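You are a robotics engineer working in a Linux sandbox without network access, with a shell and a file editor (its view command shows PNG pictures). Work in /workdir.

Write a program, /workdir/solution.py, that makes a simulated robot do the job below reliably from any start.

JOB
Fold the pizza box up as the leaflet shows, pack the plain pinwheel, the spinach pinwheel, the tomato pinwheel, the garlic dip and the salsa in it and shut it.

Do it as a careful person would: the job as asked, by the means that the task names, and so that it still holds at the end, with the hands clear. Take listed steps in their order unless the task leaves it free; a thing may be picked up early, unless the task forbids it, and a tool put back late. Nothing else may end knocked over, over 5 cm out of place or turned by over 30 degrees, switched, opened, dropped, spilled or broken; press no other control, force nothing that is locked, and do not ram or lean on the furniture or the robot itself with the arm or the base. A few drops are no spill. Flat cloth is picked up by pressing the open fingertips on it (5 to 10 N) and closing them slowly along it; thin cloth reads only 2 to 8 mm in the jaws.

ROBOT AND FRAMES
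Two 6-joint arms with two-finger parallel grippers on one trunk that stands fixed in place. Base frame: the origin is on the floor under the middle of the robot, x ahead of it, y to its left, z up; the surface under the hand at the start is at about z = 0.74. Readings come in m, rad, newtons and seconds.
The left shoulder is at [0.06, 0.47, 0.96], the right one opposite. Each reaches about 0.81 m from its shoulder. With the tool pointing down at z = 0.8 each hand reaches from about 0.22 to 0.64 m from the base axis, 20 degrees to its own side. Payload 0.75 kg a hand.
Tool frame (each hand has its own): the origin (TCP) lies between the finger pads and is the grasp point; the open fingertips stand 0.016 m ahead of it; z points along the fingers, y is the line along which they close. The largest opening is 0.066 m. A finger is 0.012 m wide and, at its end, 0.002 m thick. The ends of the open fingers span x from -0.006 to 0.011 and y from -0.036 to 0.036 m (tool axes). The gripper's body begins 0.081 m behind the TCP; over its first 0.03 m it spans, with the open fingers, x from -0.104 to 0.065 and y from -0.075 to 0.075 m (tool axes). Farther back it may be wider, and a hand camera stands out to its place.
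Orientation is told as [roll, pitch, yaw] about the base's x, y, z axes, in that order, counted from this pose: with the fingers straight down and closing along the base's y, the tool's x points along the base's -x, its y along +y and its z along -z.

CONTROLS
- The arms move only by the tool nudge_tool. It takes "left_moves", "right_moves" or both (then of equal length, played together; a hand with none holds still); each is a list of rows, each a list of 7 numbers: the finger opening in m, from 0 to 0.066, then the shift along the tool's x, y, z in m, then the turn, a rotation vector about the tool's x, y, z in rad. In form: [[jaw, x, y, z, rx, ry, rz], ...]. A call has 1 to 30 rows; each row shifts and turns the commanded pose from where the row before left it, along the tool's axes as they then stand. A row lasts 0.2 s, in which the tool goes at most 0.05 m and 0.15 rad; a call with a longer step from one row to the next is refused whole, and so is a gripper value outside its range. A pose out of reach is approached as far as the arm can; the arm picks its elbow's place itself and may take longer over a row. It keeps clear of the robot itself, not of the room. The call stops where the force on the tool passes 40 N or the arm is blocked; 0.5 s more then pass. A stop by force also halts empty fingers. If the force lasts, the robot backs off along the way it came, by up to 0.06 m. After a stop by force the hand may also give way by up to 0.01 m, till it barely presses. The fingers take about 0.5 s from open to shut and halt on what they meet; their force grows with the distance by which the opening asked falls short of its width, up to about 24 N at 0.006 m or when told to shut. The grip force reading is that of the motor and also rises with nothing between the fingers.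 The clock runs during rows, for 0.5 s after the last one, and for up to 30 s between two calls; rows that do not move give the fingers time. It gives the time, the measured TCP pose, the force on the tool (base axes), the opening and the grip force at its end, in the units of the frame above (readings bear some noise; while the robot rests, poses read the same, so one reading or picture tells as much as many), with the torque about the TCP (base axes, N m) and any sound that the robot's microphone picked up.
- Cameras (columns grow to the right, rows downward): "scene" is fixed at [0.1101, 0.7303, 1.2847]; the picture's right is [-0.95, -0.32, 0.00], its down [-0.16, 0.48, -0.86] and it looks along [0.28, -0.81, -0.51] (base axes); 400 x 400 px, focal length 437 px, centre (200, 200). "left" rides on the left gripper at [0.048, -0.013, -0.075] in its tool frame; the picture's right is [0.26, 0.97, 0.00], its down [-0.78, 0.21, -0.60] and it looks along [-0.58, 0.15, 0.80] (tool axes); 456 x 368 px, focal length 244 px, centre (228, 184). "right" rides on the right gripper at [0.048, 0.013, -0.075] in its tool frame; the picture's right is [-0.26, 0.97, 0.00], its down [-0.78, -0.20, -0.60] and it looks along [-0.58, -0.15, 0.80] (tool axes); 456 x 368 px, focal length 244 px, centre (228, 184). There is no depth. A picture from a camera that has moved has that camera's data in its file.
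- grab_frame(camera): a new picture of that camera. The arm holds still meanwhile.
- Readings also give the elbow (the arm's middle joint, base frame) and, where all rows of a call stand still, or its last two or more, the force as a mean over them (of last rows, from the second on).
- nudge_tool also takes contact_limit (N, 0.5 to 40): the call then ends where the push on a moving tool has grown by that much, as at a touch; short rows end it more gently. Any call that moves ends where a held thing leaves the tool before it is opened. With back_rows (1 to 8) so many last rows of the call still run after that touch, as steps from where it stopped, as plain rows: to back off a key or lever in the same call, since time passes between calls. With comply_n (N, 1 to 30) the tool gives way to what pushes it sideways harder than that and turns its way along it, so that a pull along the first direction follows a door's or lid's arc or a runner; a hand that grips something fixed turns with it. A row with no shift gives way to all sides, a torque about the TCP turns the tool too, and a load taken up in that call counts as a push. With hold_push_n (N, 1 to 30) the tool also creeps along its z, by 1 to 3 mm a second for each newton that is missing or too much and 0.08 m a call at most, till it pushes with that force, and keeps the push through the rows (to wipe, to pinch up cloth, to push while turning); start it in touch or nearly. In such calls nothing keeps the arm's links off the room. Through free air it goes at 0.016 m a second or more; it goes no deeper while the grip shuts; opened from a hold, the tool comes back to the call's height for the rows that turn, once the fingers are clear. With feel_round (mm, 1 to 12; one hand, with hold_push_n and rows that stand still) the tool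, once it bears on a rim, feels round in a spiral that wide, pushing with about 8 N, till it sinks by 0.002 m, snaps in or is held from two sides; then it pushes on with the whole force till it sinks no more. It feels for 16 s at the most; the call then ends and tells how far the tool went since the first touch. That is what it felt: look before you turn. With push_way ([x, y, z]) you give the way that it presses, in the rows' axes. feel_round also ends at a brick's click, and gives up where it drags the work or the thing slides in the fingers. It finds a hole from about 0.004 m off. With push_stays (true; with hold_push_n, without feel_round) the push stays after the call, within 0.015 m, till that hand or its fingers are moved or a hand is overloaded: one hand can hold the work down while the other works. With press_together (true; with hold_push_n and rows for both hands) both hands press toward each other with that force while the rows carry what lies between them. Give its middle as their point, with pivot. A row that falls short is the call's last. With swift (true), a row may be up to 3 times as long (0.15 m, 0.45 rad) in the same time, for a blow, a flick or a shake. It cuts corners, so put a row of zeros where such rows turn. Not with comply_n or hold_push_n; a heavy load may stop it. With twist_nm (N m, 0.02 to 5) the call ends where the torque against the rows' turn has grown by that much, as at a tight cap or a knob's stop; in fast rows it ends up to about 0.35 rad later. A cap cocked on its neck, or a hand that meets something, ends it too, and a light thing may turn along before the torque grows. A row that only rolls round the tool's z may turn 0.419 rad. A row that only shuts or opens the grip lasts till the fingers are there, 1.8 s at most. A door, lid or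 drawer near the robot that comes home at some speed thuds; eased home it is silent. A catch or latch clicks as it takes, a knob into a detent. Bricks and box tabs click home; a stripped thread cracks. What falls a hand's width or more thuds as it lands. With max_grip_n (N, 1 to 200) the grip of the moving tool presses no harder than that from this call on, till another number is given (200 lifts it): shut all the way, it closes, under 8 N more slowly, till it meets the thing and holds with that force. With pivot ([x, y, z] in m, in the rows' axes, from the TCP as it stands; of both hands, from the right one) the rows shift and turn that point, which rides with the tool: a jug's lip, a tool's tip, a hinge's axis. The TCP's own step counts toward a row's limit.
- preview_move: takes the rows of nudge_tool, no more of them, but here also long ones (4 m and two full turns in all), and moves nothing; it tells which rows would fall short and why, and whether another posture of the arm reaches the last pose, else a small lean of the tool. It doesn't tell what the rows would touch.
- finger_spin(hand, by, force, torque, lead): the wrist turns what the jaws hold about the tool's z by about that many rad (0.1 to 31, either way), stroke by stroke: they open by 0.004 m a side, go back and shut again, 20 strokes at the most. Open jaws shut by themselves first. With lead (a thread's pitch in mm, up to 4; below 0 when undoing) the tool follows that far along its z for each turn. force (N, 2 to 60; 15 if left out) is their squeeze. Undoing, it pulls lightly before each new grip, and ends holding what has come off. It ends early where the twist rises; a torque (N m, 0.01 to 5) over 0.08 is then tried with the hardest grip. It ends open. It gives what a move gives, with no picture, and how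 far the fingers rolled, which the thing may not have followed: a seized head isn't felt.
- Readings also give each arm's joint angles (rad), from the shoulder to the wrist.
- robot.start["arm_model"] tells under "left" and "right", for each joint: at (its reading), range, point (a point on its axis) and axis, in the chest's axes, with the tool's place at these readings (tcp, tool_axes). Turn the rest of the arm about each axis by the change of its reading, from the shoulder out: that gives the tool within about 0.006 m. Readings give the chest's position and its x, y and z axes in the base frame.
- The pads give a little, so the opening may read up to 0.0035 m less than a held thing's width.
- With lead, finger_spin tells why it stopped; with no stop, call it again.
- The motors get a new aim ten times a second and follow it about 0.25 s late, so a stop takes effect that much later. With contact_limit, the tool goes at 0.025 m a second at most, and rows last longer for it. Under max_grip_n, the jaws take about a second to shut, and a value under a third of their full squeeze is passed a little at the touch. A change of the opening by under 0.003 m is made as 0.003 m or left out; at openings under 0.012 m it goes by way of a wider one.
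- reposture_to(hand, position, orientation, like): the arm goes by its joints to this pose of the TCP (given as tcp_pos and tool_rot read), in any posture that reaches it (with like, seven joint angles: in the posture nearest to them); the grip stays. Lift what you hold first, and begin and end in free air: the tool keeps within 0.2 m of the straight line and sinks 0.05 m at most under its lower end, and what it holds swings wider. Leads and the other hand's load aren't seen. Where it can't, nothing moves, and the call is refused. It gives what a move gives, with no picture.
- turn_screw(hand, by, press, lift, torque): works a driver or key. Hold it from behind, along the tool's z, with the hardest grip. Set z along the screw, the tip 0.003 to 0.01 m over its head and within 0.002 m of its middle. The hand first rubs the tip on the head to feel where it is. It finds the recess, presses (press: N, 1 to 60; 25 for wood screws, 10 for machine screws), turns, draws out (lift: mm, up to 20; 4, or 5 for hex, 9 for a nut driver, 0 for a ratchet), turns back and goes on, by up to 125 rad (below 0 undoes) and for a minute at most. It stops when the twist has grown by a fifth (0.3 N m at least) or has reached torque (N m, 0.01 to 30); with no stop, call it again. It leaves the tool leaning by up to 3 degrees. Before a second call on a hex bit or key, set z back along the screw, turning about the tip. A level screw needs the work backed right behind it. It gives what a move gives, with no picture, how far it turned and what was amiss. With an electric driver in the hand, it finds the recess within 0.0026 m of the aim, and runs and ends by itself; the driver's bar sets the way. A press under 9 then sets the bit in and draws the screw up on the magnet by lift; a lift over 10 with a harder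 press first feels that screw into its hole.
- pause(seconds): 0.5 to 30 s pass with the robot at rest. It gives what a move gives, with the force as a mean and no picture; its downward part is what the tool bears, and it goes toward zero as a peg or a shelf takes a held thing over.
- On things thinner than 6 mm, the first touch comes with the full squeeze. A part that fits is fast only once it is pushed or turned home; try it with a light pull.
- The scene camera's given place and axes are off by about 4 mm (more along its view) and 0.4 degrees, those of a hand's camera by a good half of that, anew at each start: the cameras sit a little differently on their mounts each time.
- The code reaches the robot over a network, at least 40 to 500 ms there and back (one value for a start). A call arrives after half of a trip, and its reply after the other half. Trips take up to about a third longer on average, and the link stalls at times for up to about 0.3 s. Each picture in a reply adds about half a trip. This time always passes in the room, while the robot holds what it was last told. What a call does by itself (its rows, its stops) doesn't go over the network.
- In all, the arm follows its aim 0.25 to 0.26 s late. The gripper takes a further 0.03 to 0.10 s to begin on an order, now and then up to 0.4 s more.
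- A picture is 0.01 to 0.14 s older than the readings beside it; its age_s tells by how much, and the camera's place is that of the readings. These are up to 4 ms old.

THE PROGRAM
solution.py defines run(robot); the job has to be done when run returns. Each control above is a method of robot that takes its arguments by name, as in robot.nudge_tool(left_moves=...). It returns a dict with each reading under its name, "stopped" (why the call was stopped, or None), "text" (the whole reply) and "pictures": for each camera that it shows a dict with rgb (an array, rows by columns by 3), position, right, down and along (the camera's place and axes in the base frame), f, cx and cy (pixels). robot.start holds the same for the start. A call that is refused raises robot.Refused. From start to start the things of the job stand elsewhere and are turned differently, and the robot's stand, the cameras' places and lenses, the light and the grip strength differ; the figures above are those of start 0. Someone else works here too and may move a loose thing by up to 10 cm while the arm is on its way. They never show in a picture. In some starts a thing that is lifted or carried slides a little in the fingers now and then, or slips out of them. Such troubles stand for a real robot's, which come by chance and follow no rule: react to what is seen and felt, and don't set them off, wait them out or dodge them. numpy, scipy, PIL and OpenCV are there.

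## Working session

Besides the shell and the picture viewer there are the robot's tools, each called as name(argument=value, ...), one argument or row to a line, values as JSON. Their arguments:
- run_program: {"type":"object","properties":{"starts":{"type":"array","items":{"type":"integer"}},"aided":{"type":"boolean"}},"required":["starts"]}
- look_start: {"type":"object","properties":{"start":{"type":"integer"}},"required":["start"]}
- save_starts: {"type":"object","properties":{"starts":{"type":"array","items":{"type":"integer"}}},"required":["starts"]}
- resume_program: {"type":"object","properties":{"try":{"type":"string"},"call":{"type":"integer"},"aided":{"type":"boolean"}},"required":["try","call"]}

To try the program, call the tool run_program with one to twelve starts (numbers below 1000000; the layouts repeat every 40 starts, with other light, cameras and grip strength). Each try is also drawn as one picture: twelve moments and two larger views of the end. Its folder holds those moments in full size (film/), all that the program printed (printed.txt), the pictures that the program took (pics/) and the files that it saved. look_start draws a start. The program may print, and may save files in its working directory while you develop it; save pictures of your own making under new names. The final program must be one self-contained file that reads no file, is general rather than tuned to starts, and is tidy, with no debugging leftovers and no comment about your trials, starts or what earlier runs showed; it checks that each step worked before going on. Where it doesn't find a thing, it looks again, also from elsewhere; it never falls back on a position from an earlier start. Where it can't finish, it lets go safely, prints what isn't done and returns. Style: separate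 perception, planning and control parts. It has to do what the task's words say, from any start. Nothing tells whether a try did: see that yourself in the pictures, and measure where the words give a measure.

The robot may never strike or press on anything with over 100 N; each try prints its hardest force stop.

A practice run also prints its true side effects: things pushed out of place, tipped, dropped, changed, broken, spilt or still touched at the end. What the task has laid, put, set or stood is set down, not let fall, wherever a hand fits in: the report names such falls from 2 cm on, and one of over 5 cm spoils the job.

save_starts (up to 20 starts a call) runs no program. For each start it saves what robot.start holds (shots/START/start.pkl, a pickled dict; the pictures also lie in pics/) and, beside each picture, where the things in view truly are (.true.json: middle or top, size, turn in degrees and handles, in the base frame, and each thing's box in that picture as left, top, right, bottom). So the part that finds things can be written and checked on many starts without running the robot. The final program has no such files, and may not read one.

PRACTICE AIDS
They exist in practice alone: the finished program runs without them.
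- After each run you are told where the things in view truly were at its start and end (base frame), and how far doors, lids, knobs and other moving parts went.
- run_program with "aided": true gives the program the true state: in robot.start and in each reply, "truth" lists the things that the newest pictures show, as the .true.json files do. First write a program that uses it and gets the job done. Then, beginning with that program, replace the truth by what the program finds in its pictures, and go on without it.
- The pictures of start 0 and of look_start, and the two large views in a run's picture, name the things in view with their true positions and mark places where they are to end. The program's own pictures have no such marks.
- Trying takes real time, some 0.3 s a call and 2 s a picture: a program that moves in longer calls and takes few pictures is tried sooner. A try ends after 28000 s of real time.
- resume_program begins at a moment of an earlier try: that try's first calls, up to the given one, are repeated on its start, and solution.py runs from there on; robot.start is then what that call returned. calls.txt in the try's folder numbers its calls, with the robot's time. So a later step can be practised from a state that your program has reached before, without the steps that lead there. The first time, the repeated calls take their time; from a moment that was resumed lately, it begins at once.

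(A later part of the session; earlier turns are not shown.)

```bash
cd /workdir && cat dev/harness.py dev/mk.py dev/h8.py dev/h5.py dev/o.sh dev/moves.py dev/show.py dev/ed.py
```

```text
# ---- dev harness
import pickle,base64,time
np.set_printoptions(precision=1,suppress=True,linewidth=170)
LOG=[]; LIMIT=[1800]
class Enough(Exception): pass
def tname(n): return 'pizza box '+n.replace('far ','left ').replace('near ','right ').replace('wing','lid wing').replace('flap','lid flap')
SHORT={n:''.join(w[0] for w in n.split()).upper() for n in CREASES}; SHORT.update({'far wing':'FWi','near wing':'NWi','flap':'FL'})
class Spy:
    def __init__(s,robot,n=0):
        s.robot,s.start,s.Refused,s.n=robot,robot.start,robot.Refused,n; s.truth={}; s.seen=[]; s.note(robot.start)
    def note(s,r):
        if r.get('truth') is not None:
            s.seen=[t['name'] for t in r['truth']]
            for t in r['truth']: s.truth[t['name']]=t
        s.t=r.get('t',getattr(s,'t',0))
        for k in r:
            if 'reach' in k or 'sound' in k or 'hear' in k or 'short' in k: print('   !!',s.n,k[:40],str(r[k])[:80])
        if r.get('stopped'): print('   STOP',s.n,r['stopped'][:120])
    def __getattr__(s,k):
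        def f(**kw):
            if s.t>LIMIT[0]: raise Enough()
            r=getattr(s.robot,k)(**kw); s.n+=1; s.note(r); return r
        return f
def true_box(spy,old):
    ang={n:spy.truth[tname(n)]['now'] if tname(n) in spy.seen else old.angles[n] for n in CREASES}
    B=Box(np.eye(4),ang); P=[];Q=[]
    if 'pizza box' in spy.seen: P.append([0,0,0]);Q.append(spy.truth['pizza box']['centre'])
    F=B.frames()
    for n in CREASES:
        if tname(n) in spy.seen and all(tname(m) in spy.seen for m in lineage(n)[1:-1]) and 'ear' not in n and 'wing' not in n:
            P.append(F[n][:3,3]);Q.append(spy.truth[tname(n)]['pivot'])
    if not P: return Box(old.floor,ang)
    P,Q=np.array(P,float),np.array(Q); T=old.floor.copy(); b=spy.truth['pizza box']
    flat='pizza box' in spy.seen and b['tilt']==0 and b['centre'][2]<.7425
    if 'pizza box' in spy.seen:
        y=np.radians(b['yaw']+180)
        if flat or abs(np.angle(np.exp(1j*(y-np.arctan2(T[1,0],T[0,0])))))>.05: T[:3,:3]=spin(Z*y)
    R=Rotation.align_vectors(np.r_[Q-Q.mean(0),T[:3,:3].T*.02],np.r_[P-P.mean(0),np.eye(3)*.02])[0].as_matrix()
    if flat: R=spin(Z*np.arctan2(R[1,0],R[0,0]))
    T=pose(R,Q.mean(0)-R@P.mean(0))
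    if flat: T[2,3]=TABLE+CARD*MM/2
    return Box(T,ang)
ONLY=[]
def describe(B):
    e=Rotation.from_matrix(B.floor[:3,:3]).as_euler('xyz',degrees=True); p=B.floor[:3,3]*1e3
    return '[%.0f %.0f %.1fd'%(p[0],p[1],e[2])+(' z%.0f r%.0f p%.0f'%(p[2]-741.3,e[0],e[1]) if abs(e[:2]).max()>.5 or p[2]>743 else '')+'] '+' '.join('%s=%.0f'%(SHORT[n],a) for n,a in B.angles.items() if abs(a)>=2 and (not ONLY or SHORT[n] in ONLY))
def tips(A,B):
    T=inverse(B.floor)@A.pose
    return ' '.join('(%.0f %.0f %.1f)'%tuple(apply(T,[0,sg*A.width/2*MM,0])*1e3+[0,0,1.3]) for sg in((-1,1) if A.width>4 else (0,)))
TRUE=[Box(on_table(.35,-.15,0),{n:0 for n in CREASES})]
def truth():
    if SPY.truth: TRUE[0]=true_box(SPY,TRUE[0])
    return TRUE[0]
def rep(tag,A):
    B=truth()
    print(SPY.n,tag,A.hand[0],'w%.1f g%.0f'%(A.width,A.squeeze),tips(A,B if SPY.truth else A.tracker.box),describe(B) if SPY.truth else ''); return B
def snap(cam='scene',tag=''):
    LOG.append(dict(kind='shot',tag=tag,cam=cam,pic=SPY.grab_frame(camera=cam)['pictures'][cam]))
def checkpoint(name,W):
    W.right.wait(.5)
    st=dict(n=SPY.n,truth=SPY.truth,true=TRUE[0],tracker={k:v for k,v in W.tracker.__dict__.items() if k not in('last','free_views')},things=W.room.things,
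            W={k:v for k,v in W.__dict__.items() if k not in('tracker','arms','left','right','room','view')},
            arms={h:{k:v for k,v in a.__dict__.items() if k not in('robot','tracker','reply')} for h,a in W.arms.items()})
    pickle.dump(plain(st),open(f'cp_{name}.pkl','wb')); print('checkpoint',name,SPY.n,'t=%.0f'%SPY.t)
def plain(o):
    if isinstance(o,Box): return ('Box',o.floor,o.angles)
    if isinstance(o,dict): return {k:plain(v) for k,v in o.items()}
    return o
def unplain(o):
    if isinstance(o,tuple) and len(o)==3 and isinstance(o[0],str) and o[0]=='Box': return Box(*o[1:])
    if isinstance(o,dict): return {k:unplain(v) for k,v in o.items()}
    return o
def begin(robot,make):
    global SPY
    st=unplain(pickle.loads(base64.b64decode(RESUME))) if RESUME else None
    SPY=Spy(robot,st['n'] if st else 0)
    if st: SPY.start={**robot.start,'pictures':{h:dict(right=X,down=Y,along=Z,position=X,f=1,cx=1,cy=1,rgb=np.zeros((2,2,3))) for h in SIGN}}
    W=make(SPY)
    if st:
        SPY.truth={**st['truth'],**SPY.truth}; TRUE[0]=st['true']
        W.tracker.__dict__.update(st['tracker']); W.room.things=st['things']; W.__dict__.update(st['W'])
        if not W.tracker.lookalikes: W.tracker.lookalikes=[f for k,t in W.room.things.items() for b in t for f in faces(inverse(b[0]),-b[1]/MM,b[1]/MM)]
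        for h,a in W.arms.items(): a.__dict__.update(st['arms'][h])
    return W
def savelog(): pickle.dump(LOG,open('log.pkl','wb'))
_play=Arm._play
def play(s,rows,**o):
    if not rows: return True
    m=min(joint_margin(r[0]) for r in rows)
    if m<.02: print('   LIMIT',np.degrees(min((r[0] for r in rows),key=joint_margin)))
    ok=_play(s,rows,**o); LOG.append(dict(kind='move',hand=s.hand,n=SPY.n,q=s.q,aim=s.aim_q,heading=s.heading,trim=s.trim.copy(),push=s.push,rows=len(rows),err=(s.pose-s.aim)[:3,3]*1e3,f=s.reply[s.hand+'_force'])); return ok
Arm._play=play
_sight=Tracker.sight
def sight(s,*a): SPY.shot=a; return _sight(s,*a)
Tracker.sight=sight
_correct=Tracker.correct
QUIET=[False]
def correct(s,si,search=0.):
    x,P,rv=s.state.copy(),s.covariance.copy(),dict(s.rival); t=time.process_time(); v=_correct(s,si,search); t=time.process_time()-t; B=truth(); E=s._box(s.last.state)
    d=inverse(B.floor)@E.floor
    bad=' '.join('%s=%.0f%+.0f~%.0f'%(SHORT[n],B.angles[n],E.angles[n]-B.angles[n],s.doubt(s.bends([n]))) for n in CREASES if abs(E.angles[n]-B.angles[n])>2.5)
    tag='%s %s%s m%.0f s%.1f z%.0f'%(si.hand[0],v[:4],'*' if search else '',s.last.matched,s.last.stray,s.last.surprise)+(' err %.0f %.0f %.1fd %s'%(*(E.floor-B.floor)[:2,3]*1e3,np.degrees(np.arctan2(d[1,0],d[0,0])),bad) if SPY.truth else ' '+describe(E))
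    if not QUIET[0] or v!=FITS: print(SPY.n,'  #%d'%sum(l['kind']=='shot' for l in LOG),tag)
    LOG.append(dict(kind='shot',tag=tag,cam=si.hand,args=SPY.shot[:4],pic=dict(rgb=SPY.shot[4]),x=x,P=P.astype('f8'),search=search,alike=s.lookalikes,rival=rv,fit=s.last.state.copy(),white=s.white[si.hand],mount=s.mount[si.hand],lens=s.lens[si.hand],floor=B.floor,angles=B.angles,n=SPY.n,cpu=t,
                    truth={n:SPY.truth[n] for n in SPY.seen if 'pizza' not in n}))
    return v
Tracker.correct=correct
TALK=[True]
def lead(arm,way,**o):
    ok=arm.follow(way,**o)
    if TALK[0] and way: rep('   .',arm)
    if not ok: raise Trouble(f"the {arm.hand} hand was stopped")
Hands.lead=staticmethod(lead)
_doing=Hands.doing
def doing(s,action,slip,creases,or_else=()):
    sp,o,h=s.room.choose(action,s.box)
    def nm(o): return o and o.func.__name__+str([tuple(a) if isinstance(a,Grasp) else a.func.__name__ if isinstance(a,partial) else a for a in o.args if not isinstance(a,np.ndarray)]).replace("'","").replace('right, ','')
    print(SPY.n,'==',nm(o),nm(h) or '','spare %.0f t=%.0f'%(sp,SPY.t),describe(truth()) if SPY.truth and not TALK[0] else ''); return _doing(s,action,slip,creases,or_else)
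Hands.doing=doing
_insist=Arm.insist
def insist(s,way,most):
    f=s.follow
    def follow(w,**o):
        r=f(w,**o); TALK[0] and rep('   i e%.0f,%.0f,%.0f F%.0f,%.0f,%.0f'%(*(s.aim-s.pose)[:3,3]*1e3,*s.push[0]),s); return r
    s.follow=follow
    try: return _insist(s,way,most)
    finally: del s.follow
Arm.insist=insist
_print=print; OUT=open('out.txt','w')
def print(*a): _print(*a,file=OUT,flush=True)
import sys,glob,base64,pickle,py_compile
# mk.py exp.py [run checkpoint]
src=''.join(open(f).read() for f in sorted(glob.glob('/workdir/src/*.py')))
res=''
if len(sys.argv)>2:
    d=glob.glob(f'/workdir/runs/{int(sys.argv[2].split("_")[0]):03d}_start{sys.argv[2].split("_")[1] if "_" in sys.argv[2] else "*"}')[0]
    b=open(f'{d}/cp_{sys.argv[3]}.pkl','rb').read()
    if len(sys.argv)>4:
        st=pickle.loads(b); n=st['n']=int(sys.argv[4]); L=[l for l in pickle.load(open(d+'/log.pkl','rb')) if 'x' in l and l['n']>n][0]
        st['tracker'].update(state=L['x'],covariance=L['P'],rival={}); st['arms']={h:{} for h in st['arms']}; st['true']=('Box',L['floor'],L['angles']); b=pickle.dumps(st)
    res=base64.b64encode(b).decode(); print('resume',d.split('/')[-1],pickle.loads(b)['n'])
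open('/workdir/solution.py','w').write(src+open('/workdir/dev/harness.py').read()+f'RESUME="{res}"\n'+''.join(open('/workdir/dev/'+f+'.py').read() for f in sys.argv[1].split('+')))
py_compile.compile('/workdir/solution.py',doraise=True)
def shut_test(W):
    with W.doing(pushing_lid(84),5,{"back wall":7,"lid":6}) as (A,plan):
        W.lead(A,plan['near']); w=plan['work']
        for k in range(0,len(w),4): W.lead(A,w[k:k+4]); k>14 and snap()
        W.end_hold(); snap(); rep('free',A)
        for n in (5,10,18): A.move(plan['back'][0].pose,push=down(n)); rep('press %d'%n,A)
        A.wait(8); snap()
    snap(); rep('end',A)
def run(robot):
    W=begin(robot,Job); QUIET[0]=True; TALK[0]=False; LIMIT[0]=SPY.t+750; ONLY[:]=["FW","WT","IW"]
    def stage(name,f,*a):
        f(*a); snap(); rep('DONE '+name,W.right); checkpoint(name,W)
    try:
        W.tracker.covariance+=W.tracker._slack(2,3); snap()
        stage('c',W.roll_front_wall)
        TALK[0]=True; ONLY[:]=["FBE","NBE","BW","L","FWi","NWi","FL"]
        stage('d',W.turn_ears_in,'back'); stage('e',W.raise_lid_flaps); stage('f',W.raise_back_wall); shut_test(W)
    except (Trouble,Enough) as t: print('TROUBLE',repr(t))
    finally: savelog()
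def run(robot):
    W=begin(robot,Job); QUIET[0]=True; TALK[0]=False; LIMIT[0]=1500
    def stage(name,f,*a):
        f(*a); snap(); rep('DONE '+name,W.right); checkpoint(name,W)
    try:
        stage('s',W.survey); stage('a',W.raise_sides); stage('b',W.turn_ears_in,'front')
        TALK[0]=True; ONLY[:]=["FW","WT","IW","FS","FFE"]
        stage('c',W.roll_front_wall)
        QUIET[0]=False; ONLY[:]=["FBE","NBE","BW","L","FWi","NWi","FL"]
        stage('d',W.turn_ears_in,'back'); stage('e',W.raise_lid_flaps); stage('f',W.raise_back_wall)
        with W.doing(pushing_lid(84),5,{"back wall":7,"lid":6}) as (A,plan):
            W.lead(A,plan['near']); w=plan['work']
            for k in range(0,len(w),4): W.lead(A,w[k:k+4]); k>14 and snap()
            W.end_hold(); snap(); rep('free',A)
            for n in (5,10,18): A.move(plan['back'][0].pose,push=down(n)); rep('press %d'%n,A)
            A.wait(8); snap()
        snap(); rep('end',A)
    except (Trouble,Enough) as t: print('TROUBLE',repr(t))
    finally: savelog()
#!/bin/bash
# o.sh [start] : compact out.txt of the newest run
cat $(ls -d /workdir/runs/*_start${1:-*} | tail -1)/out.txt | sed 's/\[[0-9]* -[0-9]* [-0-9.]*d\] //; s/; the commanded.*//; s/handling//' | cut -c1-140
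# moves.py run n0 n1 : moves and looks between two calls
import sys,glob,pickle,numpy as np
np.set_printoptions(precision=0,suppress=True,linewidth=170)
run=sys.argv[1]; d=glob.glob('/workdir/runs/%03d_start%s'%(int(run.split('_')[0]),run.split('_')[1] if '_' in run else '*'))[0]
k=-1
for l in pickle.load(open(d+'/log.pkl','rb')):
    k+=l['kind']=='shot'
    if int(sys.argv[2])<=l.get('n',-1)<=int(sys.argv[3]):
        if l['kind']=='shot': print(l['n'],'#%d'%k,l['tag'])
        else: print(l['n'],l['hand'][0],'rows',l['rows'],'err',l['err'],'f',np.array(l['f']),'q',np.degrees(l['q']))
# show.py run cols scale idx...   overlays of logged looks -> tmp/m.png  (idx with 't' suffix: truth angles, 'r': raw)
exec(open('/workdir/dev/lib.py').read())
def load(run):
    d=glob.glob('/workdir/runs/%03d_start%s'%(int(run.split('_')[0]),run.split('_')[1] if '_' in run else '*'))[0]
    return d,[l for l in pickle.load(open(d+'/log.pkl','rb')) if l['kind']=='shot']
def setup(d,l):
    tr=Tracker(startof(int(d.split('start')[-1]))) if 'lens' not in l else Tracker.__new__(Tracker)
    if 'lens' in l: tr.mount,tr.lens,tr.white,tr.free_views={l['cam']:l['mount']},{l['cam']:l['lens']},{},{}
    tr.rival={}; tr.lookalikes=l.get('alike',[]); tr.state,tr.covariance=l['x'].copy(),l['P'].copy(); tr.white[l['cam']]=l['white']
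    return tr,tr.sight(*l['args'],l['pic']['rgb'])
if __name__=='__main__':
    d,L=load(sys.argv[1]); ims=[]
    for a in sys.argv[4:]:
        l=L[int(a.rstrip('r'))]
        if 'x' not in l or a[-1]=='r':
            im=Image.fromarray(l['pic']['rgb']); ImageDraw.Draw(im).text((2,2),a+' '+l['tag'][:50],fill=(255,255,0)); ims.append(im); continue
        tr,si=setup(d,l); ims.append(overlay(tr,si,l['pic']['rgb'],l['fit'],a+' '+l['tag']))
    montage(ims,int(sys.argv[2]),float(sys.argv[3]))
def sub(path,old,new):
    path='/workdir/'+path; s=open(path).read(); assert s.count(old)==1,(path,old[:60],s.count(old)); open(path,'w').write(s.replace(old,new))
def cut(path,start,end,new=''):
    path='/workdir/'+path; s=open(path).read(); assert s.count(start)==1,(path,start,s.count(start)); i=s.index(start); j=s.index(end,i+len(start)) if end else len(s); open(path,'w').write(s[:i]+new+s[j:])
```

```bash
cd /workdir && cat src/b_see.py
```

```text
# ======================================================================================
# PERCEPTION
# ======================================================================================

class Camera:
    """A pinhole camera. Its pose has x to the picture's right, y down and z along the view."""
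    NEAR = 0.02

    def __init__(self, place, lens):
        self.place, self.to_local = place, inverse(place)
        self.focal, self.centre, self.shape = lens

    def pixels(self, points):
        local = apply(self.to_local, points)
        return local[..., :2] / np.maximum(local[..., 2:], self.NEAR) * self.focal + self.centre

    def depth(self, points):
        return apply(self.to_local, points)[..., 2]

    def on_level(self, pixels, z):
        """Where the rays through these pixels meet a level plane."""
        pixels = np.asarray(pixels, float)
        rays = np.concatenate([(pixels - self.centre) / self.focal, np.ones_like(pixels[..., :1])], -1)
        rays = rays @ self.place[:3, :3].T
        return self.place[:3, 3] + rays * (z - self.place[2, 3]) / np.minimum(rays[..., 2:], -1e-3)

    def gradients(self, points, normals):
        """How far each point's image moves along its normal, for a shift of the point."""
        local = apply(self.to_local, points)
        along = -(normals * local[:, :2]).sum(1) / local[:, 2]
        return np.c_[normals, along] * (self.focal / local[:, 2:]) @ self.place[:3, :3].T

    def draw(self, polygons, zoom=1):
        """The part of the picture that these flat polygons cover."""
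        mask = np.zeros(np.multiply(self.shape, zoom), np.uint8)
        for corners in polygons:
            ahead, kept = self.depth(corners) - self.NEAR, []
            if ahead.min() < 0:
                for a, b, da, db in zip(corners, np.roll(corners, -1, 0), ahead, np.roll(ahead, -1)):
                    kept += [a] * int(da >= 0) + ([a + (b - a) * da / (da - db)] if da * db < 0 else [])
                corners = np.array(kept)
            if len(corners):
                cv2.fillPoly(mask, [np.rint(((self.pixels(corners) + 0.5) * zoom - 0.5) * 8).astype(np.int32)], 1, shift=3)
        return mask


def sample(image, pixels, outside=0.0):
    flat = np.asarray(pixels, np.float32).reshape(-1, 2)
    padded = np.resize(flat, (len(flat) // 1024 + 1, 1024, 2)) if len(flat) else np.zeros((1, 1, 2), np.float32)
    values = cv2.remap(image, padded, None, cv2.INTER_LINEAR, borderMode=cv2.BORDER_CONSTANT, borderValue=outside)
    return values.reshape(-1, *image.shape[2:])[:len(flat)].reshape(np.shape(pixels)[:-1] + image.shape[2:])


def grown(mask, pixels):
    disc = cv2.getStructuringElement(cv2.MORPH_ELLIPSE, (2 * abs(pixels) + 1,) * 2)
    return (cv2.dilate if pixels > 0 else cv2.erode)(mask.astype(np.uint8), disc) > 0


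def white_balance(rgb):
    """Gains that make the table grey, taken from the coolest of the bright, nearly grey pixels."""
    colour = cv2.GaussianBlur(rgb.astype(np.float32), (0, 0), 2).reshape(-1, 3) + 1
    warmth = np.log(colour[:, 0] / colour[:, 2])
    bright = (colour.min(1) > 90) & (colour.max(1) < 250) & (np.abs(warmth + 0.05) < 0.27)
    if bright.sum() < 500:
        return np.ones(3, np.float32)
    grey = np.median(colour[bright & (warmth < np.percentile(warmth[bright], 15) + 0.08)], axis=0)
    return (grey.mean() / grey).astype(np.float32)


def finger_hulls(width):
    """Points in the hand's frame that enclose each finger as its camera sees it."""
    points = np.array([[8.2, 0, 0], [-1.3, 0, 0], [8.2, 2.9, 0], [-1.3, 2.9, 0], [14, 14.7, -28], [14, 2.8, -28],
                       [-27, 7, -70], [-27, 40, -70], [18, 7, -70], [18, 26, -42], [18, 60, -52]], float)
    return [(points + [0, width / 2, 0]) * [1, s, 1] * MM for s in (1, -1)]


def finger_edges(width):
    """Points on the fingers' outlines, with the outline's direction and a direction into the finger."""
    y, rows = width / 2 + 0.07, []
    for s in (1, -1):
        for start, way, inward, marks in (((8.2, y, 0), (-1, 0, 0), (0, 0.3, -1), (2.5, 4.7, 7)),
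                                          ((-1.3, y, 0), (-0.363, 0.101, -1), (1, 1, 0), range(4, 45, 8)),
                                          ((8.2, y + 2.9, 0), (0.208, 0.42, -1), (0, -1, -0.3), range(4, 28, 6))):
            rows += [np.array([np.add(start, np.multiply(way, k)), way, inward]) * [1, s, 1] * MM for k in marks]
    return np.moveaxis(np.array(rows), 1, 0)


class Picture:
    """A hand camera's picture, sorted into card, pale ground and the rest."""

    def __init__(self, rgb, white, hidden, plain):
        raw = cv2.GaussianBlur(rgb.astype(np.float32), (0, 0), 1.0)
        self.colour = raw * white
        red, green, blue = np.moveaxis(cv2.GaussianBlur(self.colour, (0, 0), 1.0) + 6, 2, 0)
        warmth, glare = np.log(red / blue), raw[..., 2] > 243
        self.light = self.colour.mean(2)
        self.tan = np.where(glare, 0, self.colour[..., 0] - self.colour[..., 2]).astype(np.float32)
        self.open, self.plain = ~hidden, plain
        least = np.interp(self.light, [25, 35, 55, 75, 110, 150], [0.7, 0.45, 0.38, 0.3, 0.24, 0.2])
        self.card = (self.open & ~glare & (warmth > least)
                     & (np.abs(np.log(green / np.sqrt(red * blue)) - 0.04) < 0.11))
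        self.pale = self.open & (glare | (warmth < 0.13)) & (self.light > 75)
        bright = np.percentile(self.light[self.open], 85)
        self.dark = self.open & ~self.card & (self.light < 0.5 * bright)
        self.light_ground = self.open & (self.card | (self.light > 0.58 * bright))
        self._card = self.card.astype(np.float32)
        self._ground = (self.open & ~self.card).astype(np.float32)

    def card_edges(self, pixels, normals, reach):
        """How far along each normal the card ends; nan where no end is within reach."""
        line = pixels[:, None] + np.arange(-reach - 4, reach + 5)[:, None] * normals[:, None]
        tan = sample(self.tan, line)
        ends = (sample(self._card, line[:, :-6]) > 0.5) & (sample(self._ground, line[:, 6:]) > 0.5)
        return self._nearest_step(tan[:, 2:-4] - tan[:, 4:-2], ends, 0.16 * np.abs(tan[:, :-6]) + 2)

    def finger_edges(self, pixels, normals, reach):
        line = pixels[:, None] + np.arange(-reach - 4, reach + 5)[:, None] * normals[:, None]
        light = sample(self.light, line)
        ends = (light[:, :-6] < 0.5 * light[:, 6:]) & (light[:, 6:] > 90)
        return self._nearest_step(light[:, 4:-2] - light[:, 2:-4], ends, 0.15 * light[:, 6:])

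    @staticmethod
    def _nearest_step(fall, allowed, least):
        before, here, after = fall[:, :-2], fall[:, 1:-1], fall[:, 2:]
        peak = (here >= before) & (here > after) & (allowed & (fall > least))[:, 1:-1]
        places = np.arange(here.shape[1]) - here.shape[1] // 2
        places = places + 0.5 * (after - before) / np.maximum(2 * here - before - after, 1e-6)
        best = np.where(peak, np.abs(places), np.inf).argmin(1)
        rows = np.arange(len(best))
        return np.where(peak[rows, best], places[rows, best], np.nan)

    def misfit(self, drawn):
        """The pixels that speak against a drawn box: ground where it is, card on the plain table where it is not."""
        return (self.pale & grown(drawn, -2)) | (self.card & self.plain & ~grown(drawn, 2))


def _rim_marks(outline, spacing=6 * MM):
    marks = []
    for a, b in zip(outline, np.roll(outline, -1, 0)):
        length = np.linalg.norm(b - a)
        count = max(1, int(length / spacing))
        marks += [(a + (b - a) * (k + 0.5) / count, (b - a) / count) for k in range(count)]
    return np.moveaxis(np.array(marks), 1, 0)


RIMS = {name: _rim_marks(panel.outline) for name, panel in PANELS.items()}
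CARRIES = np.array([[crease in lineage(name) for crease in CREASES] for name in PANELS])
Outline = namedtuple("Outline", "points panels pixels normals lengths drawn")


def outline_of(box, camera):
    """The box as a camera would see it: the area that it covers and points along that area's rim."""
    faces, points, ways, panels = [], [], [], []
    for number, (name, frame) in enumerate(box.frames().items()):
        face = frame @ shift(z=np.sign((camera.place[:3, 3] - frame[:3, 3]) @ frame[:3, 2]) * CARD / 2)
        faces.append(apply(face, PANELS[name].outline))
        points.append(apply(face, RIMS[name][0]))
        ways.append(RIMS[name][1] @ face[:3, :3].T)
        panels.append(np.full(len(ways[-1]), number))
    points, ways, panels = map(np.concatenate, (points, ways, panels))
    drawn = cv2.morphologyEx(camera.draw(faces, zoom=2), cv2.MORPH_CLOSE, np.ones((3, 3), np.uint8))
    pixels = camera.pixels(points)
    ways = camera.pixels(points + ways / 2) - camera.pixels(points - ways / 2)
    lengths = np.linalg.norm(ways, axis=1)
    normals = ways[:, ::-1] * [1, -1] / np.maximum(lengths, 1e-6)[:, None]
    across = pixels[:, None] + np.array([-3.5, -1.4, 1.4, 3.5])[:, None] * normals[:, None]
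    side = sample(drawn, across * 2 + 0.5).astype(int) @ [1, 1, -1, -1]
    keep = ((np.abs(side) == 2) & (camera.depth(points) > 2 * camera.NEAR) & (lengths > 0.7)
            & (pixels > 4).all(1) & (pixels < np.subtract(camera.shape[::-1], 5)).all(1))
    return Outline(points[keep], panels[keep], pixels[keep], (normals * np.sign(side)[:, None])[keep],
                   lengths[keep], drawn[::2, ::2] > 0)


def likely_places(views, on, off, xs, ys, yaws):
    """The best few places (score, (x, y, yaw)) on the table for a pattern of points, in views of
    (camera, evidence): the evidence is to be high at the points `on` and low at those `off`."""
    points = np.r_[on, off]
    signs = np.r_[np.full(len(on), 0.5 / len(on)), np.full(len(off), -0.5 / len(off))]
    shifts = np.stack(np.meshgrid(xs, ys, [0]), -1).reshape(-1, 3)
    views = [(camera, cv2.GaussianBlur(evidence.astype(np.float32), (0, 0), 2)) for camera, evidence in views]
    scored, places = [], []
    for yaw in yaws:
        moved = apply(on_table(0, 0, yaw), points) + shifts[:, None]
        scores = sum(sample(evidence, camera.pixels(moved)) @ signs for camera, evidence in views)
        scored += [(scores[k], (*shifts[k, :2], yaw)) for k in np.argsort(scores)[-12:]]
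    for score, place in sorted(scored, reverse=True):
        if all(np.linalg.norm(np.subtract(place, other) * [1, 1, 0.2]) > 0.035 for _, other in places):
            places.append((score, place))
    return places[:6]


def best_place(views, on, off, xs, ys, yaws):
    """The best place of a pattern, sought first on the given grid and then on a finer one."""
    score, place = likely_places(views, on, off, xs, ys, yaws)[0]
    fine = [middle + (grid[1] - grid[0]) * np.linspace(-1.25, 1.25, 11) for middle, grid in zip(place, (xs, ys, yaws))]
    score, place = likely_places(views, on, off, *fine)[0]
    return score, on_table(*place)


def find_leaflet(views):
    """The pose of the leaflet's board, told by its rows of brown drawings; None if it is not seen."""
    drawings = np.array([(0, y, z) for y in (-150, -50, 50, 150) for z in (140, 225)]
                        + [(0, 145, 53), (0, 19, 51), (0, -129, 46)], float)

    def round_drawings(offsets):
        return apply(LEAFLET_LEAN, (drawings[:, None] + offsets).reshape(-1, 3) * MM)

    score, place = best_place([(camera, picture.card.astype(np.float32) - picture.pale) for camera, picture in views],
                              round_drawings([(0, 0, 0), (0, 16, 0), (0, -16, 0), (0, 0, 9), (0, 0, -9)]),
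                              round_drawings([(0, 52, 0), (0, -52, 0), (0, 0, 43), (0, 40, 30), (0, -40, 30)]),
                              np.arange(0.44, 0.9, 0.012), np.arange(-0.55, 0.2, 0.012), np.radians(np.arange(-42, 43, 6)))
    return place @ LEAFLET_LEAN if score > 0.4 else None


def find_tray(views):
    """The pose of the black tray, told by its rim; None if it is not seen."""
    def ring(margin):
        corners = np.array([(1, 1, 0), (-1, 1, 0), (-1, -1, 0), (1, -1, 0)]) * (TRAY / 2 + margin) + [0, 0, 8]
        return _rim_marks(corners * MM, 20 * MM)[0]

    score, place = best_place([(camera, picture.dark.astype(np.float32) - picture.light_ground) for camera, picture in views],
                              ring(-9), ring(11), np.arange(0.25, 0.7, 0.012), np.arange(-0.1, 0.5, 0.012),
                              np.radians(np.arange(-90, 90, 6)))
    return place if score > 0.45 else None


def faces(frame, low, high):
    """The faces of a block between two corners (mm) of a frame."""
    corners = apply(frame, np.array(list(itertools.product(*zip(low, high)))) * MM)
    return list(corners[[[0, 1, 3, 2], [4, 5, 7, 6], [0, 1, 5, 4], [2, 3, 7, 6], [0, 2, 6, 4], [1, 3, 7, 5]]])


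def find_clutter(camera, picture):
    """Outlines on the table of large, strongly coloured things that have no part in the job."""
    red, _, blue = np.moveaxis(picture.colour + 6, 2, 0)
    ground = np.mgrid[0.2:0.8:0.005, 0.1:0.8:0.005, TABLE + 0.03:1].transpose(1, 2, 3, 0)[:, :, 0]
    vivid = sample((picture.open & (red > 2.1 * blue) & (red > 70)).astype(np.float32), camera.pixels(ground)) > 0.5
    count, labels, sizes, _ = cv2.connectedComponentsWithStats(grown(grown(vivid, 1), -2).astype(np.uint8))
    return [ground[labels == k, :2] for k in range(1, count) if sizes[k, cv2.CC_STAT_AREA] > 220]


def twist(axis, point):
    return np.r_[np.cross(point, axis), axis]


def six_twists(frame):
    return np.array([np.r_[axis, 0, 0, 0] for axis in frame[:3, :3].T]
                    + [twist(axis, frame[:3, 3]) for axis in frame[:3, :3].T])


def small_pose(six):
    return pose(spin(six[3:]), six[:3])


def _unknowns():
    """Everything that the pictures have to tell, and how far off it may be before they do."""
    degree = np.radians(1)
    spreads = {"place": [0.1, 0.1, 0.5], "creases": [0.7 * degree] * len(CREASES),
               "wobble": [0.4 * MM] * 3 + [0.1 * degree] * 3}
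    for hand in SIGN:
        spreads[hand, "joints"] = np.array([1.2, 1.2, 1.2, 2.2, 2.2, 2.2]) * degree
        spreads[hand, "flex"] = np.array([0, 0.1, 0.15, 0.8, 0.8, 0]) * degree + 1e-6
        spreads[hand, "play"] = np.full(6, 0.15) * degree
        spreads[hand, "base"] = [5 * MM] * 3 + [0.3 * degree] * 3
        spreads[hand, "mount"] = [2.5 * MM] * 3 + [0.3 * degree] * 3
    ends = np.cumsum([len(spread) for spread in spreads.values()])
    return ({key: slice(end - len(spread), end) for (key, spread), end in zip(spreads.items(), ends)},
            np.concatenate(list(spreads.values())))


PART, FIRST_SPREAD = _unknowns()
Sight = namedtuple("Sight", "hand q heading width picture")
FITS, UNCLEAR, DIFFERS = "fits", "unclear", "differs"
Fit = namedtuple("Fit", "state information cost matched stray surprise")


class Tracker:
    """Keeps one estimate of the box's place, its creases and the errors of arms and cameras,
    and corrects it by fitting the box's outline to each picture (an iterated Kalman filter)."""

    def __init__(self, start):
        self.state, self.covariance = np.zeros(len(FIRST_SPREAD)), np.diag(FIRST_SPREAD ** 2)
        self.state[PART["place"]] = 0.37, -0.14, 0
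        self.mount, self.lens, self.white, self.free_views, self.rival = {}, {}, {}, {}, {}
        self.lookalikes = []
        for hand in SIGN:
            shot = start["pictures"][hand]
            place = pose(np.array([shot["right"], shot["down"], shot["along"]]).T, shot["position"])
            place[:3, :3] = Rotation.from_matrix(place[:3, :3]).as_matrix()
            self.mount[hand] = inverse(read_pose(start, hand)) @ place
            self.lens[hand] = shot["f"], np.array([shot["cx"], shot["cy"]]) - 0.5, shot["rgb"].shape[:2]

    # ---- what the estimate says

    @property
    def box(self):
        return self._box(self.state)

    @staticmethod
    def _box(state):
        return Box(on_table(*state[PART["place"]]), zip(CREASES, np.degrees(state[PART["creases"]])))

    @staticmethod
    def _joint_errors(state, hand, q, heading):
        load = gravity_torques(hand, q)
        side = np.clip(load / 0.03 + heading, -1, 1)
        return (state[PART[hand, "joints"]] + state[PART[hand, "flex"]] * load + state[PART[hand, "play"]] * side,
                load, side)

    def hand_pose(self, hand, q):
        errors = self._joint_errors(self.state, hand, q, 0)[0]
        return self._base(self.state, hand) @ arm_chain(hand, q + errors)[0]

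    def joints_for(self, hand, T, like=None):
        """The joint readings at which the hand truly has this pose; None if it is too far."""
        offsets = self.state[PART[hand, "joints"]]
        true = arm_joints(hand, inverse(self._base(self.state, hand)) @ T, None if like is None else like + offsets)
        if true is None:
            return None
        return true - self._joint_errors(self.state, hand, true - offsets, 0)[0]

    @staticmethod
    def _base(state, hand):
        shoulder = pose(position=SHOULDER[hand])
        return shoulder @ small_pose(state[PART[hand, "base"]]) @ inverse(shoulder)

    def _view(self, state, hand, q, heading=0):
        """The hand's pose, its camera, and how each unknown of the arm moves that camera."""
        errors, load, side = self._joint_errors(state, hand, q, heading)
        T, axes, points = arm_chain(hand, q + errors)
        T = self._base(state, hand) @ T @ small_pose(state[PART["wobble"]])
        place = T @ self.mount[hand] @ small_pose(state[PART[hand, "mount"]])
        moves = np.zeros((len(state), 6))
        joints = np.c_[np.cross(points, axes), axes]
        for part, twists in (("joints", joints), ("flex", joints * load[:, None]), ("play", joints * side[:, None]),
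                             ("base", six_twists(pose(position=SHOULDER[hand]))), ("mount", six_twists(place))):
            moves[PART[hand, part]] = twists
        moves[PART["wobble"]] = six_twists(T)
        return T, Camera(place, self.lens[hand]), moves

    def arm(self, hand, q):
        """The hand's pose and the joints' places, quickly and to a few millimetres."""
        T, _, points = arm_chain(hand, q + self.state[PART[hand, "joints"]])
        base = self.state[PART[hand, "base"]][:3]
        T[:3, 3] += base
        return T, points + base

    def camera(self, hand, q, heading=0):
        return self._view(self.state, hand, q, heading)[1]

    def hidden(self, hand, width):
        """The part of a hand camera's picture that its own fingers cover."""
        camera = Camera(self.mount[hand] @ small_pose(self.state[PART[hand, "mount"]]), self.lens[hand])
        mask = np.zeros(camera.shape, np.uint8)
        for hull in finger_hulls(width):
            cv2.fillConvexPoly(mask, cv2.convexHull(np.rint(camera.pixels(hull)).astype(np.int32)), 1)
        return grown(mask, 5 + int(2500 * np.sqrt(np.diag(self.covariance)[PART[hand, "mount"]][:3].max())))

    @staticmethod
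    def bends(creases):
        """How each unknown changes some creases, in degrees."""
        return np.degrees(np.eye(len(FIRST_SPREAD))[PART["creases"]][[CREASES.index(name) for name in creases]])

    def misses(self, hand, T, panel):
        """How each unknown makes a hand in this pose miss its place on a panel, in millimetres."""
        q = self.joints_for(hand, T)
        if q is None:
            return np.zeros((0, len(self.state)))
        moves, carried = self._view(self.state, hand, q)[2], self._box_moves(self.box)
        moves[PART[hand, "mount"]] = moves[PART["wobble"]] = 0
        carried[PART["creases"]] *= CARRIES[list(PANELS).index(panel), :, None]
        moves -= carried
        return (moves[:, :3] + np.cross(moves[:, 3:], T[:3, 3])).T / MM

    def doubt(self, measures, hand=None, view=None):
        """The standard deviation of some measures, as a root mean square. With `hand` and `view`,
        what will be left of it after a picture taken with those joint angles."""
        covariance = self._with_fresh_wobble()
        if view is not None:
            box, (_, camera, moves) = self.box, self._view(self.state, hand, view)
            outline = outline_of(box, camera)
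            slopes, weights = self._slopes(box, camera, moves, outline)
            weights *= 0.5 * (sample(self._free_view(hand), outline.pixels) > 0.5)
            covariance = np.linalg.inv(np.linalg.inv(covariance) + slopes.T @ (slopes * weights[:, None]))
        return np.sqrt(np.trace(measures @ covariance @ measures.T) / max(len(measures), 1))

    def _free_view(self, hand):
        if hand not in self.free_views:
            self.free_views[hand] = (~self.hidden(hand, OPEN)).astype(np.float32)
        return self.free_views[hand]

    def _with_fresh_wobble(self):
        """The covariance for a new picture, whose own small error of pose has nothing to do with the last one's."""
        wobble, covariance = PART["wobble"], self.covariance.copy()
        self.state[wobble], covariance[wobble], covariance[:, wobble] = 0, 0, 0
        covariance[wobble, wobble] = np.diag(FIRST_SPREAD[wobble] ** 2)
        return covariance

    # ---- what the robot's own doing says

    def expect(self, box=None, slip=0.0, creases=(), or_else=()):
        """Takes over a foreseen box, which may be off by `slip` millimetres and by some degrees in `creases`.
        If the action has failed, some creases will rather have about the angles `or_else`."""
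        box, self.rival = box or self.box, {**self.rival, **dict(or_else)}
        self.state[PART["place"]] = *box.floor[:2, 3], np.arctan2(box.floor[1, 0], box.floor[0, 0])
        self.state[PART["creases"]] = np.radians([box.angles[name] for name in CREASES])
        self.covariance += self._slack(slip, 1.8, creases)

    def _slack(self, slip, bent, creases=()):
        """A covariance for the box's place, for some creases, and for all other creases that are bent."""
        angles, spread = self.box.angles, np.zeros(len(self.state))
        spread[PART["place"]] = slip * MM, slip * MM, slip * MM / 0.2
        spread[PART["creases"]] = np.radians([dict(creases).get(name, bent * (abs(angles[name]) > 8)) for name in CREASES])
        return np.diag(spread ** 2)

    # ---- what a picture says

    def sight(self, hand, q, heading, width, rgb):
        if hand not in self.white:
            self.white[hand] = white_balance(rgb)
        camera = self.camera(hand, q, heading)
        table = np.array([(0.1, -0.9, TABLE), (0.9, -0.9, TABLE), (0.9, 0.7, TABLE), (0.1, 0.7, TABLE)])
        plain = (camera.draw([table]) > 0) & ~grown(camera.draw(self.lookalikes), 6)
        return Sight(hand, q, heading, width, Picture(rgb, self.white[hand], self.hidden(hand, width), plain))

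    @staticmethod
    def _box_moves(box):
        """How each unknown of the box moves what hangs on it."""
        moves, hinges = np.zeros((len(FIRST_SPREAD), 6)), np.array(list(box.frames().values())[1:])
        moves[PART["place"]] = np.r_[X, 0, 0, 0], np.r_[Y, 0, 0, 0], twist(Z, box.floor[:3, 3])
        moves[PART["creases"]] = np.c_[np.cross(hinges[:, :3, 1], hinges[:, :3, 3]), -hinges[:, :3, 1]]
        return moves

    def _slopes(self, box, camera, moves, outline):
        """How each unknown moves each point of the outline across it, in pixels, and the points' weights."""
        gradients = camera.gradients(outline.points, outline.normals)
        slopes = np.c_[gradients, np.cross(outline.points, gradients)] @ (self._box_moves(box) - moves).T
        slopes[:, PART["creases"]] *= CARRIES[outline.panels]
        noise = 0.5 ** 2 + (np.linalg.norm(gradients, axis=1) * 0.5 * MM) ** 2
        return slopes, np.minimum(outline.lengths / 25, 1) / noise

    def _finger_terms(self, sight, T, camera, moves, reach):
        points, ways, inward = finger_edges(sight.width)
        pixels = camera.pixels(apply(T, points))
        normals = (camera.pixels(apply(T, points + ways)) - pixels)[:, ::-1] * [1, -1]
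        normals /= np.linalg.norm(normals, axis=1, keepdims=True)
        normals *= -np.sign(((camera.pixels(apply(T, points + inward)) - pixels) * normals).sum(1, keepdims=True))
        gradients = camera.gradients(apply(T, points), normals)
        slopes, mount = np.zeros((len(points), len(moves))), PART[sight.hand, "mount"]
        slopes[:, mount] = -np.c_[gradients, np.cross(apply(T, points), gradients)] @ moves[mount].T
        return slopes, np.full(len(points), 0.3), sight.picture.finger_edges(pixels, normals, min(reach, 14))

    def _fit(self, sight, seed, mean, prior, reaches):
        state, picture = seed.copy(), sight.picture
        for reach in reaches:
            T, camera, moves = self._view(state, sight.hand, sight.q, sight.heading)
            box = self._box(state)
            outline = outline_of(box, camera)
            rim = picture.card_edges(outline.pixels, outline.normals, reach)
            terms = [(*self._slopes(box, camera, moves, outline), rim)]
            if sight.width > 60:
                terms.append(self._finger_terms(sight, T, camera, moves, reach))
            slopes, weights, gaps = map(np.concatenate, zip(*terms))
            weights = np.where(np.isnan(gaps), 0, weights / (1 + (np.nan_to_num(gaps) / (0.4 * reach)) ** 2) ** 2)
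            weights /= max(1, reach / 4) ** 2
            information = prior + slopes.T @ (slopes * weights[:, None])
            state += np.linalg.solve(information, slopes.T @ (weights * np.nan_to_num(gaps)) - prior @ (state - mean))
        clear = sample(grown(picture.open, -4).astype(np.float32), outline.pixels) > 0.5
        matched = outline.lengths[np.abs(np.nan_to_num(rim, nan=9)) < 2].sum()
        misfit = picture.misfit(outline.drawn)
        stray = (misfit & grown(outline.drawn, 14)).sum() / max(outline.lengths[clear].sum(), 50)
        surprise = (state - mean) @ prior @ (state - mean)
        return Fit(state, information, misfit.sum() - 2 * matched + 15 * surprise, matched, stray, surprise)

    def _places(self, sight, within):
        """Likely places of the whole box, up to `within` metres from where it was."""
        frames = self.box.placed(np.eye(4)).frames()
        card = np.concatenate([apply(frames[name], (RIMS[name][0][::4] + 0.3 * PANELS[name].outline.mean(0)) / 1.3)
                               for name in PANELS])
        filled = np.concatenate([apply(frames[name], k * RIMS[name][0] + (1 - k) * PANELS[name].outline.mean(0))
                                 for name in PANELS for k in (0.2, 0.4, 0.6, 0.8, 1)])
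        ground = np.mgrid[-0.2:0.2:0.012, -0.44:0.26:0.012, 0:1].reshape(3, -1).T
        gap = np.linalg.norm(ground[:, None, :2] - filled[:, :2], axis=2).min(1)
        x, y, yaw = self.state[PART["place"]]
        offsets = np.arange(-within, within + 1e-6, 0.012)
        evidence = sight.picture.card.astype(np.float32) - sight.picture.pale
        places = likely_places([(self.camera(sight.hand, sight.q), evidence)], card, ground[(gap > 0.014) & (gap < 0.03)],
                               x + offsets, y + offsets, yaw + np.radians(np.arange(-48, 49, 4)))
        return [place for _, place in places]

    def _best_fit(self, sight, mean, covariance, places):
        prior, coarse = np.linalg.inv(covariance), (40, 26, 16, 10, 7, 5, 4, 3)

        def better(best, seed, reaches):
            return min(best, self._fit(sight, seed, mean, prior, reaches), key=lambda fit: fit.cost)

        best = self._fit(sight, mean, mean, prior, coarse)
        for place in places:
            best = better(best, np.r_[place, mean[3:]], coarse)
        for index in range(PART["creases"].start, PART["creases"].stop):
            spread = np.sqrt(covariance[index, index])
            for sigmas in (-2, -1, 1, 2) if spread > np.radians(4) else ():
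                seed = best.state.copy()
                seed[index] = mean[index] + sigmas * spread
                best = better(best, seed, coarse[3:])
        return better(best, best.state, coarse[5:])

    def correct(self, sight, search=0.0):
        """Fits the estimate to a picture, and tells whether the box is seen to be as fitted.
        With `search`, the box may lie that many metres from where it was."""
        covariance = self._with_fresh_wobble()
        covariance[PART["place"], PART["place"]] += np.diag([search, search, 0.5 * bool(search)]) ** 2
        places = self._places(sight, search) if search else []
        means = [(self.state, covariance)]
        if self.rival:
            chosen = np.radians(self.bends(self.rival))
            means.append((self.state + chosen.T @ (np.radians(list(self.rival.values())) - chosen @ self.state),
                          covariance + chosen.T @ chosen * np.radians(12) ** 2))
        for slack in (0, self._slack(8, 7)):
            best, *others = sorted((self._best_fit(sight, mean, spread + slack, places) for mean, spread in means),
                                   key=lambda fit: fit.cost)
            self.last = best
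            if best.stray < 1.5 and best.surprise < 45:
                break
        else:
            return DIFFERS
        if best.matched < 120 or any(other.cost < best.cost + 250 and np.abs(other.state - best.state).max() > 0.15
                                     for other in others):
            return UNCLEAR
        self.state, self.covariance, self.rival = best.state, np.linalg.inv(best.information), {}
        return FITS
```

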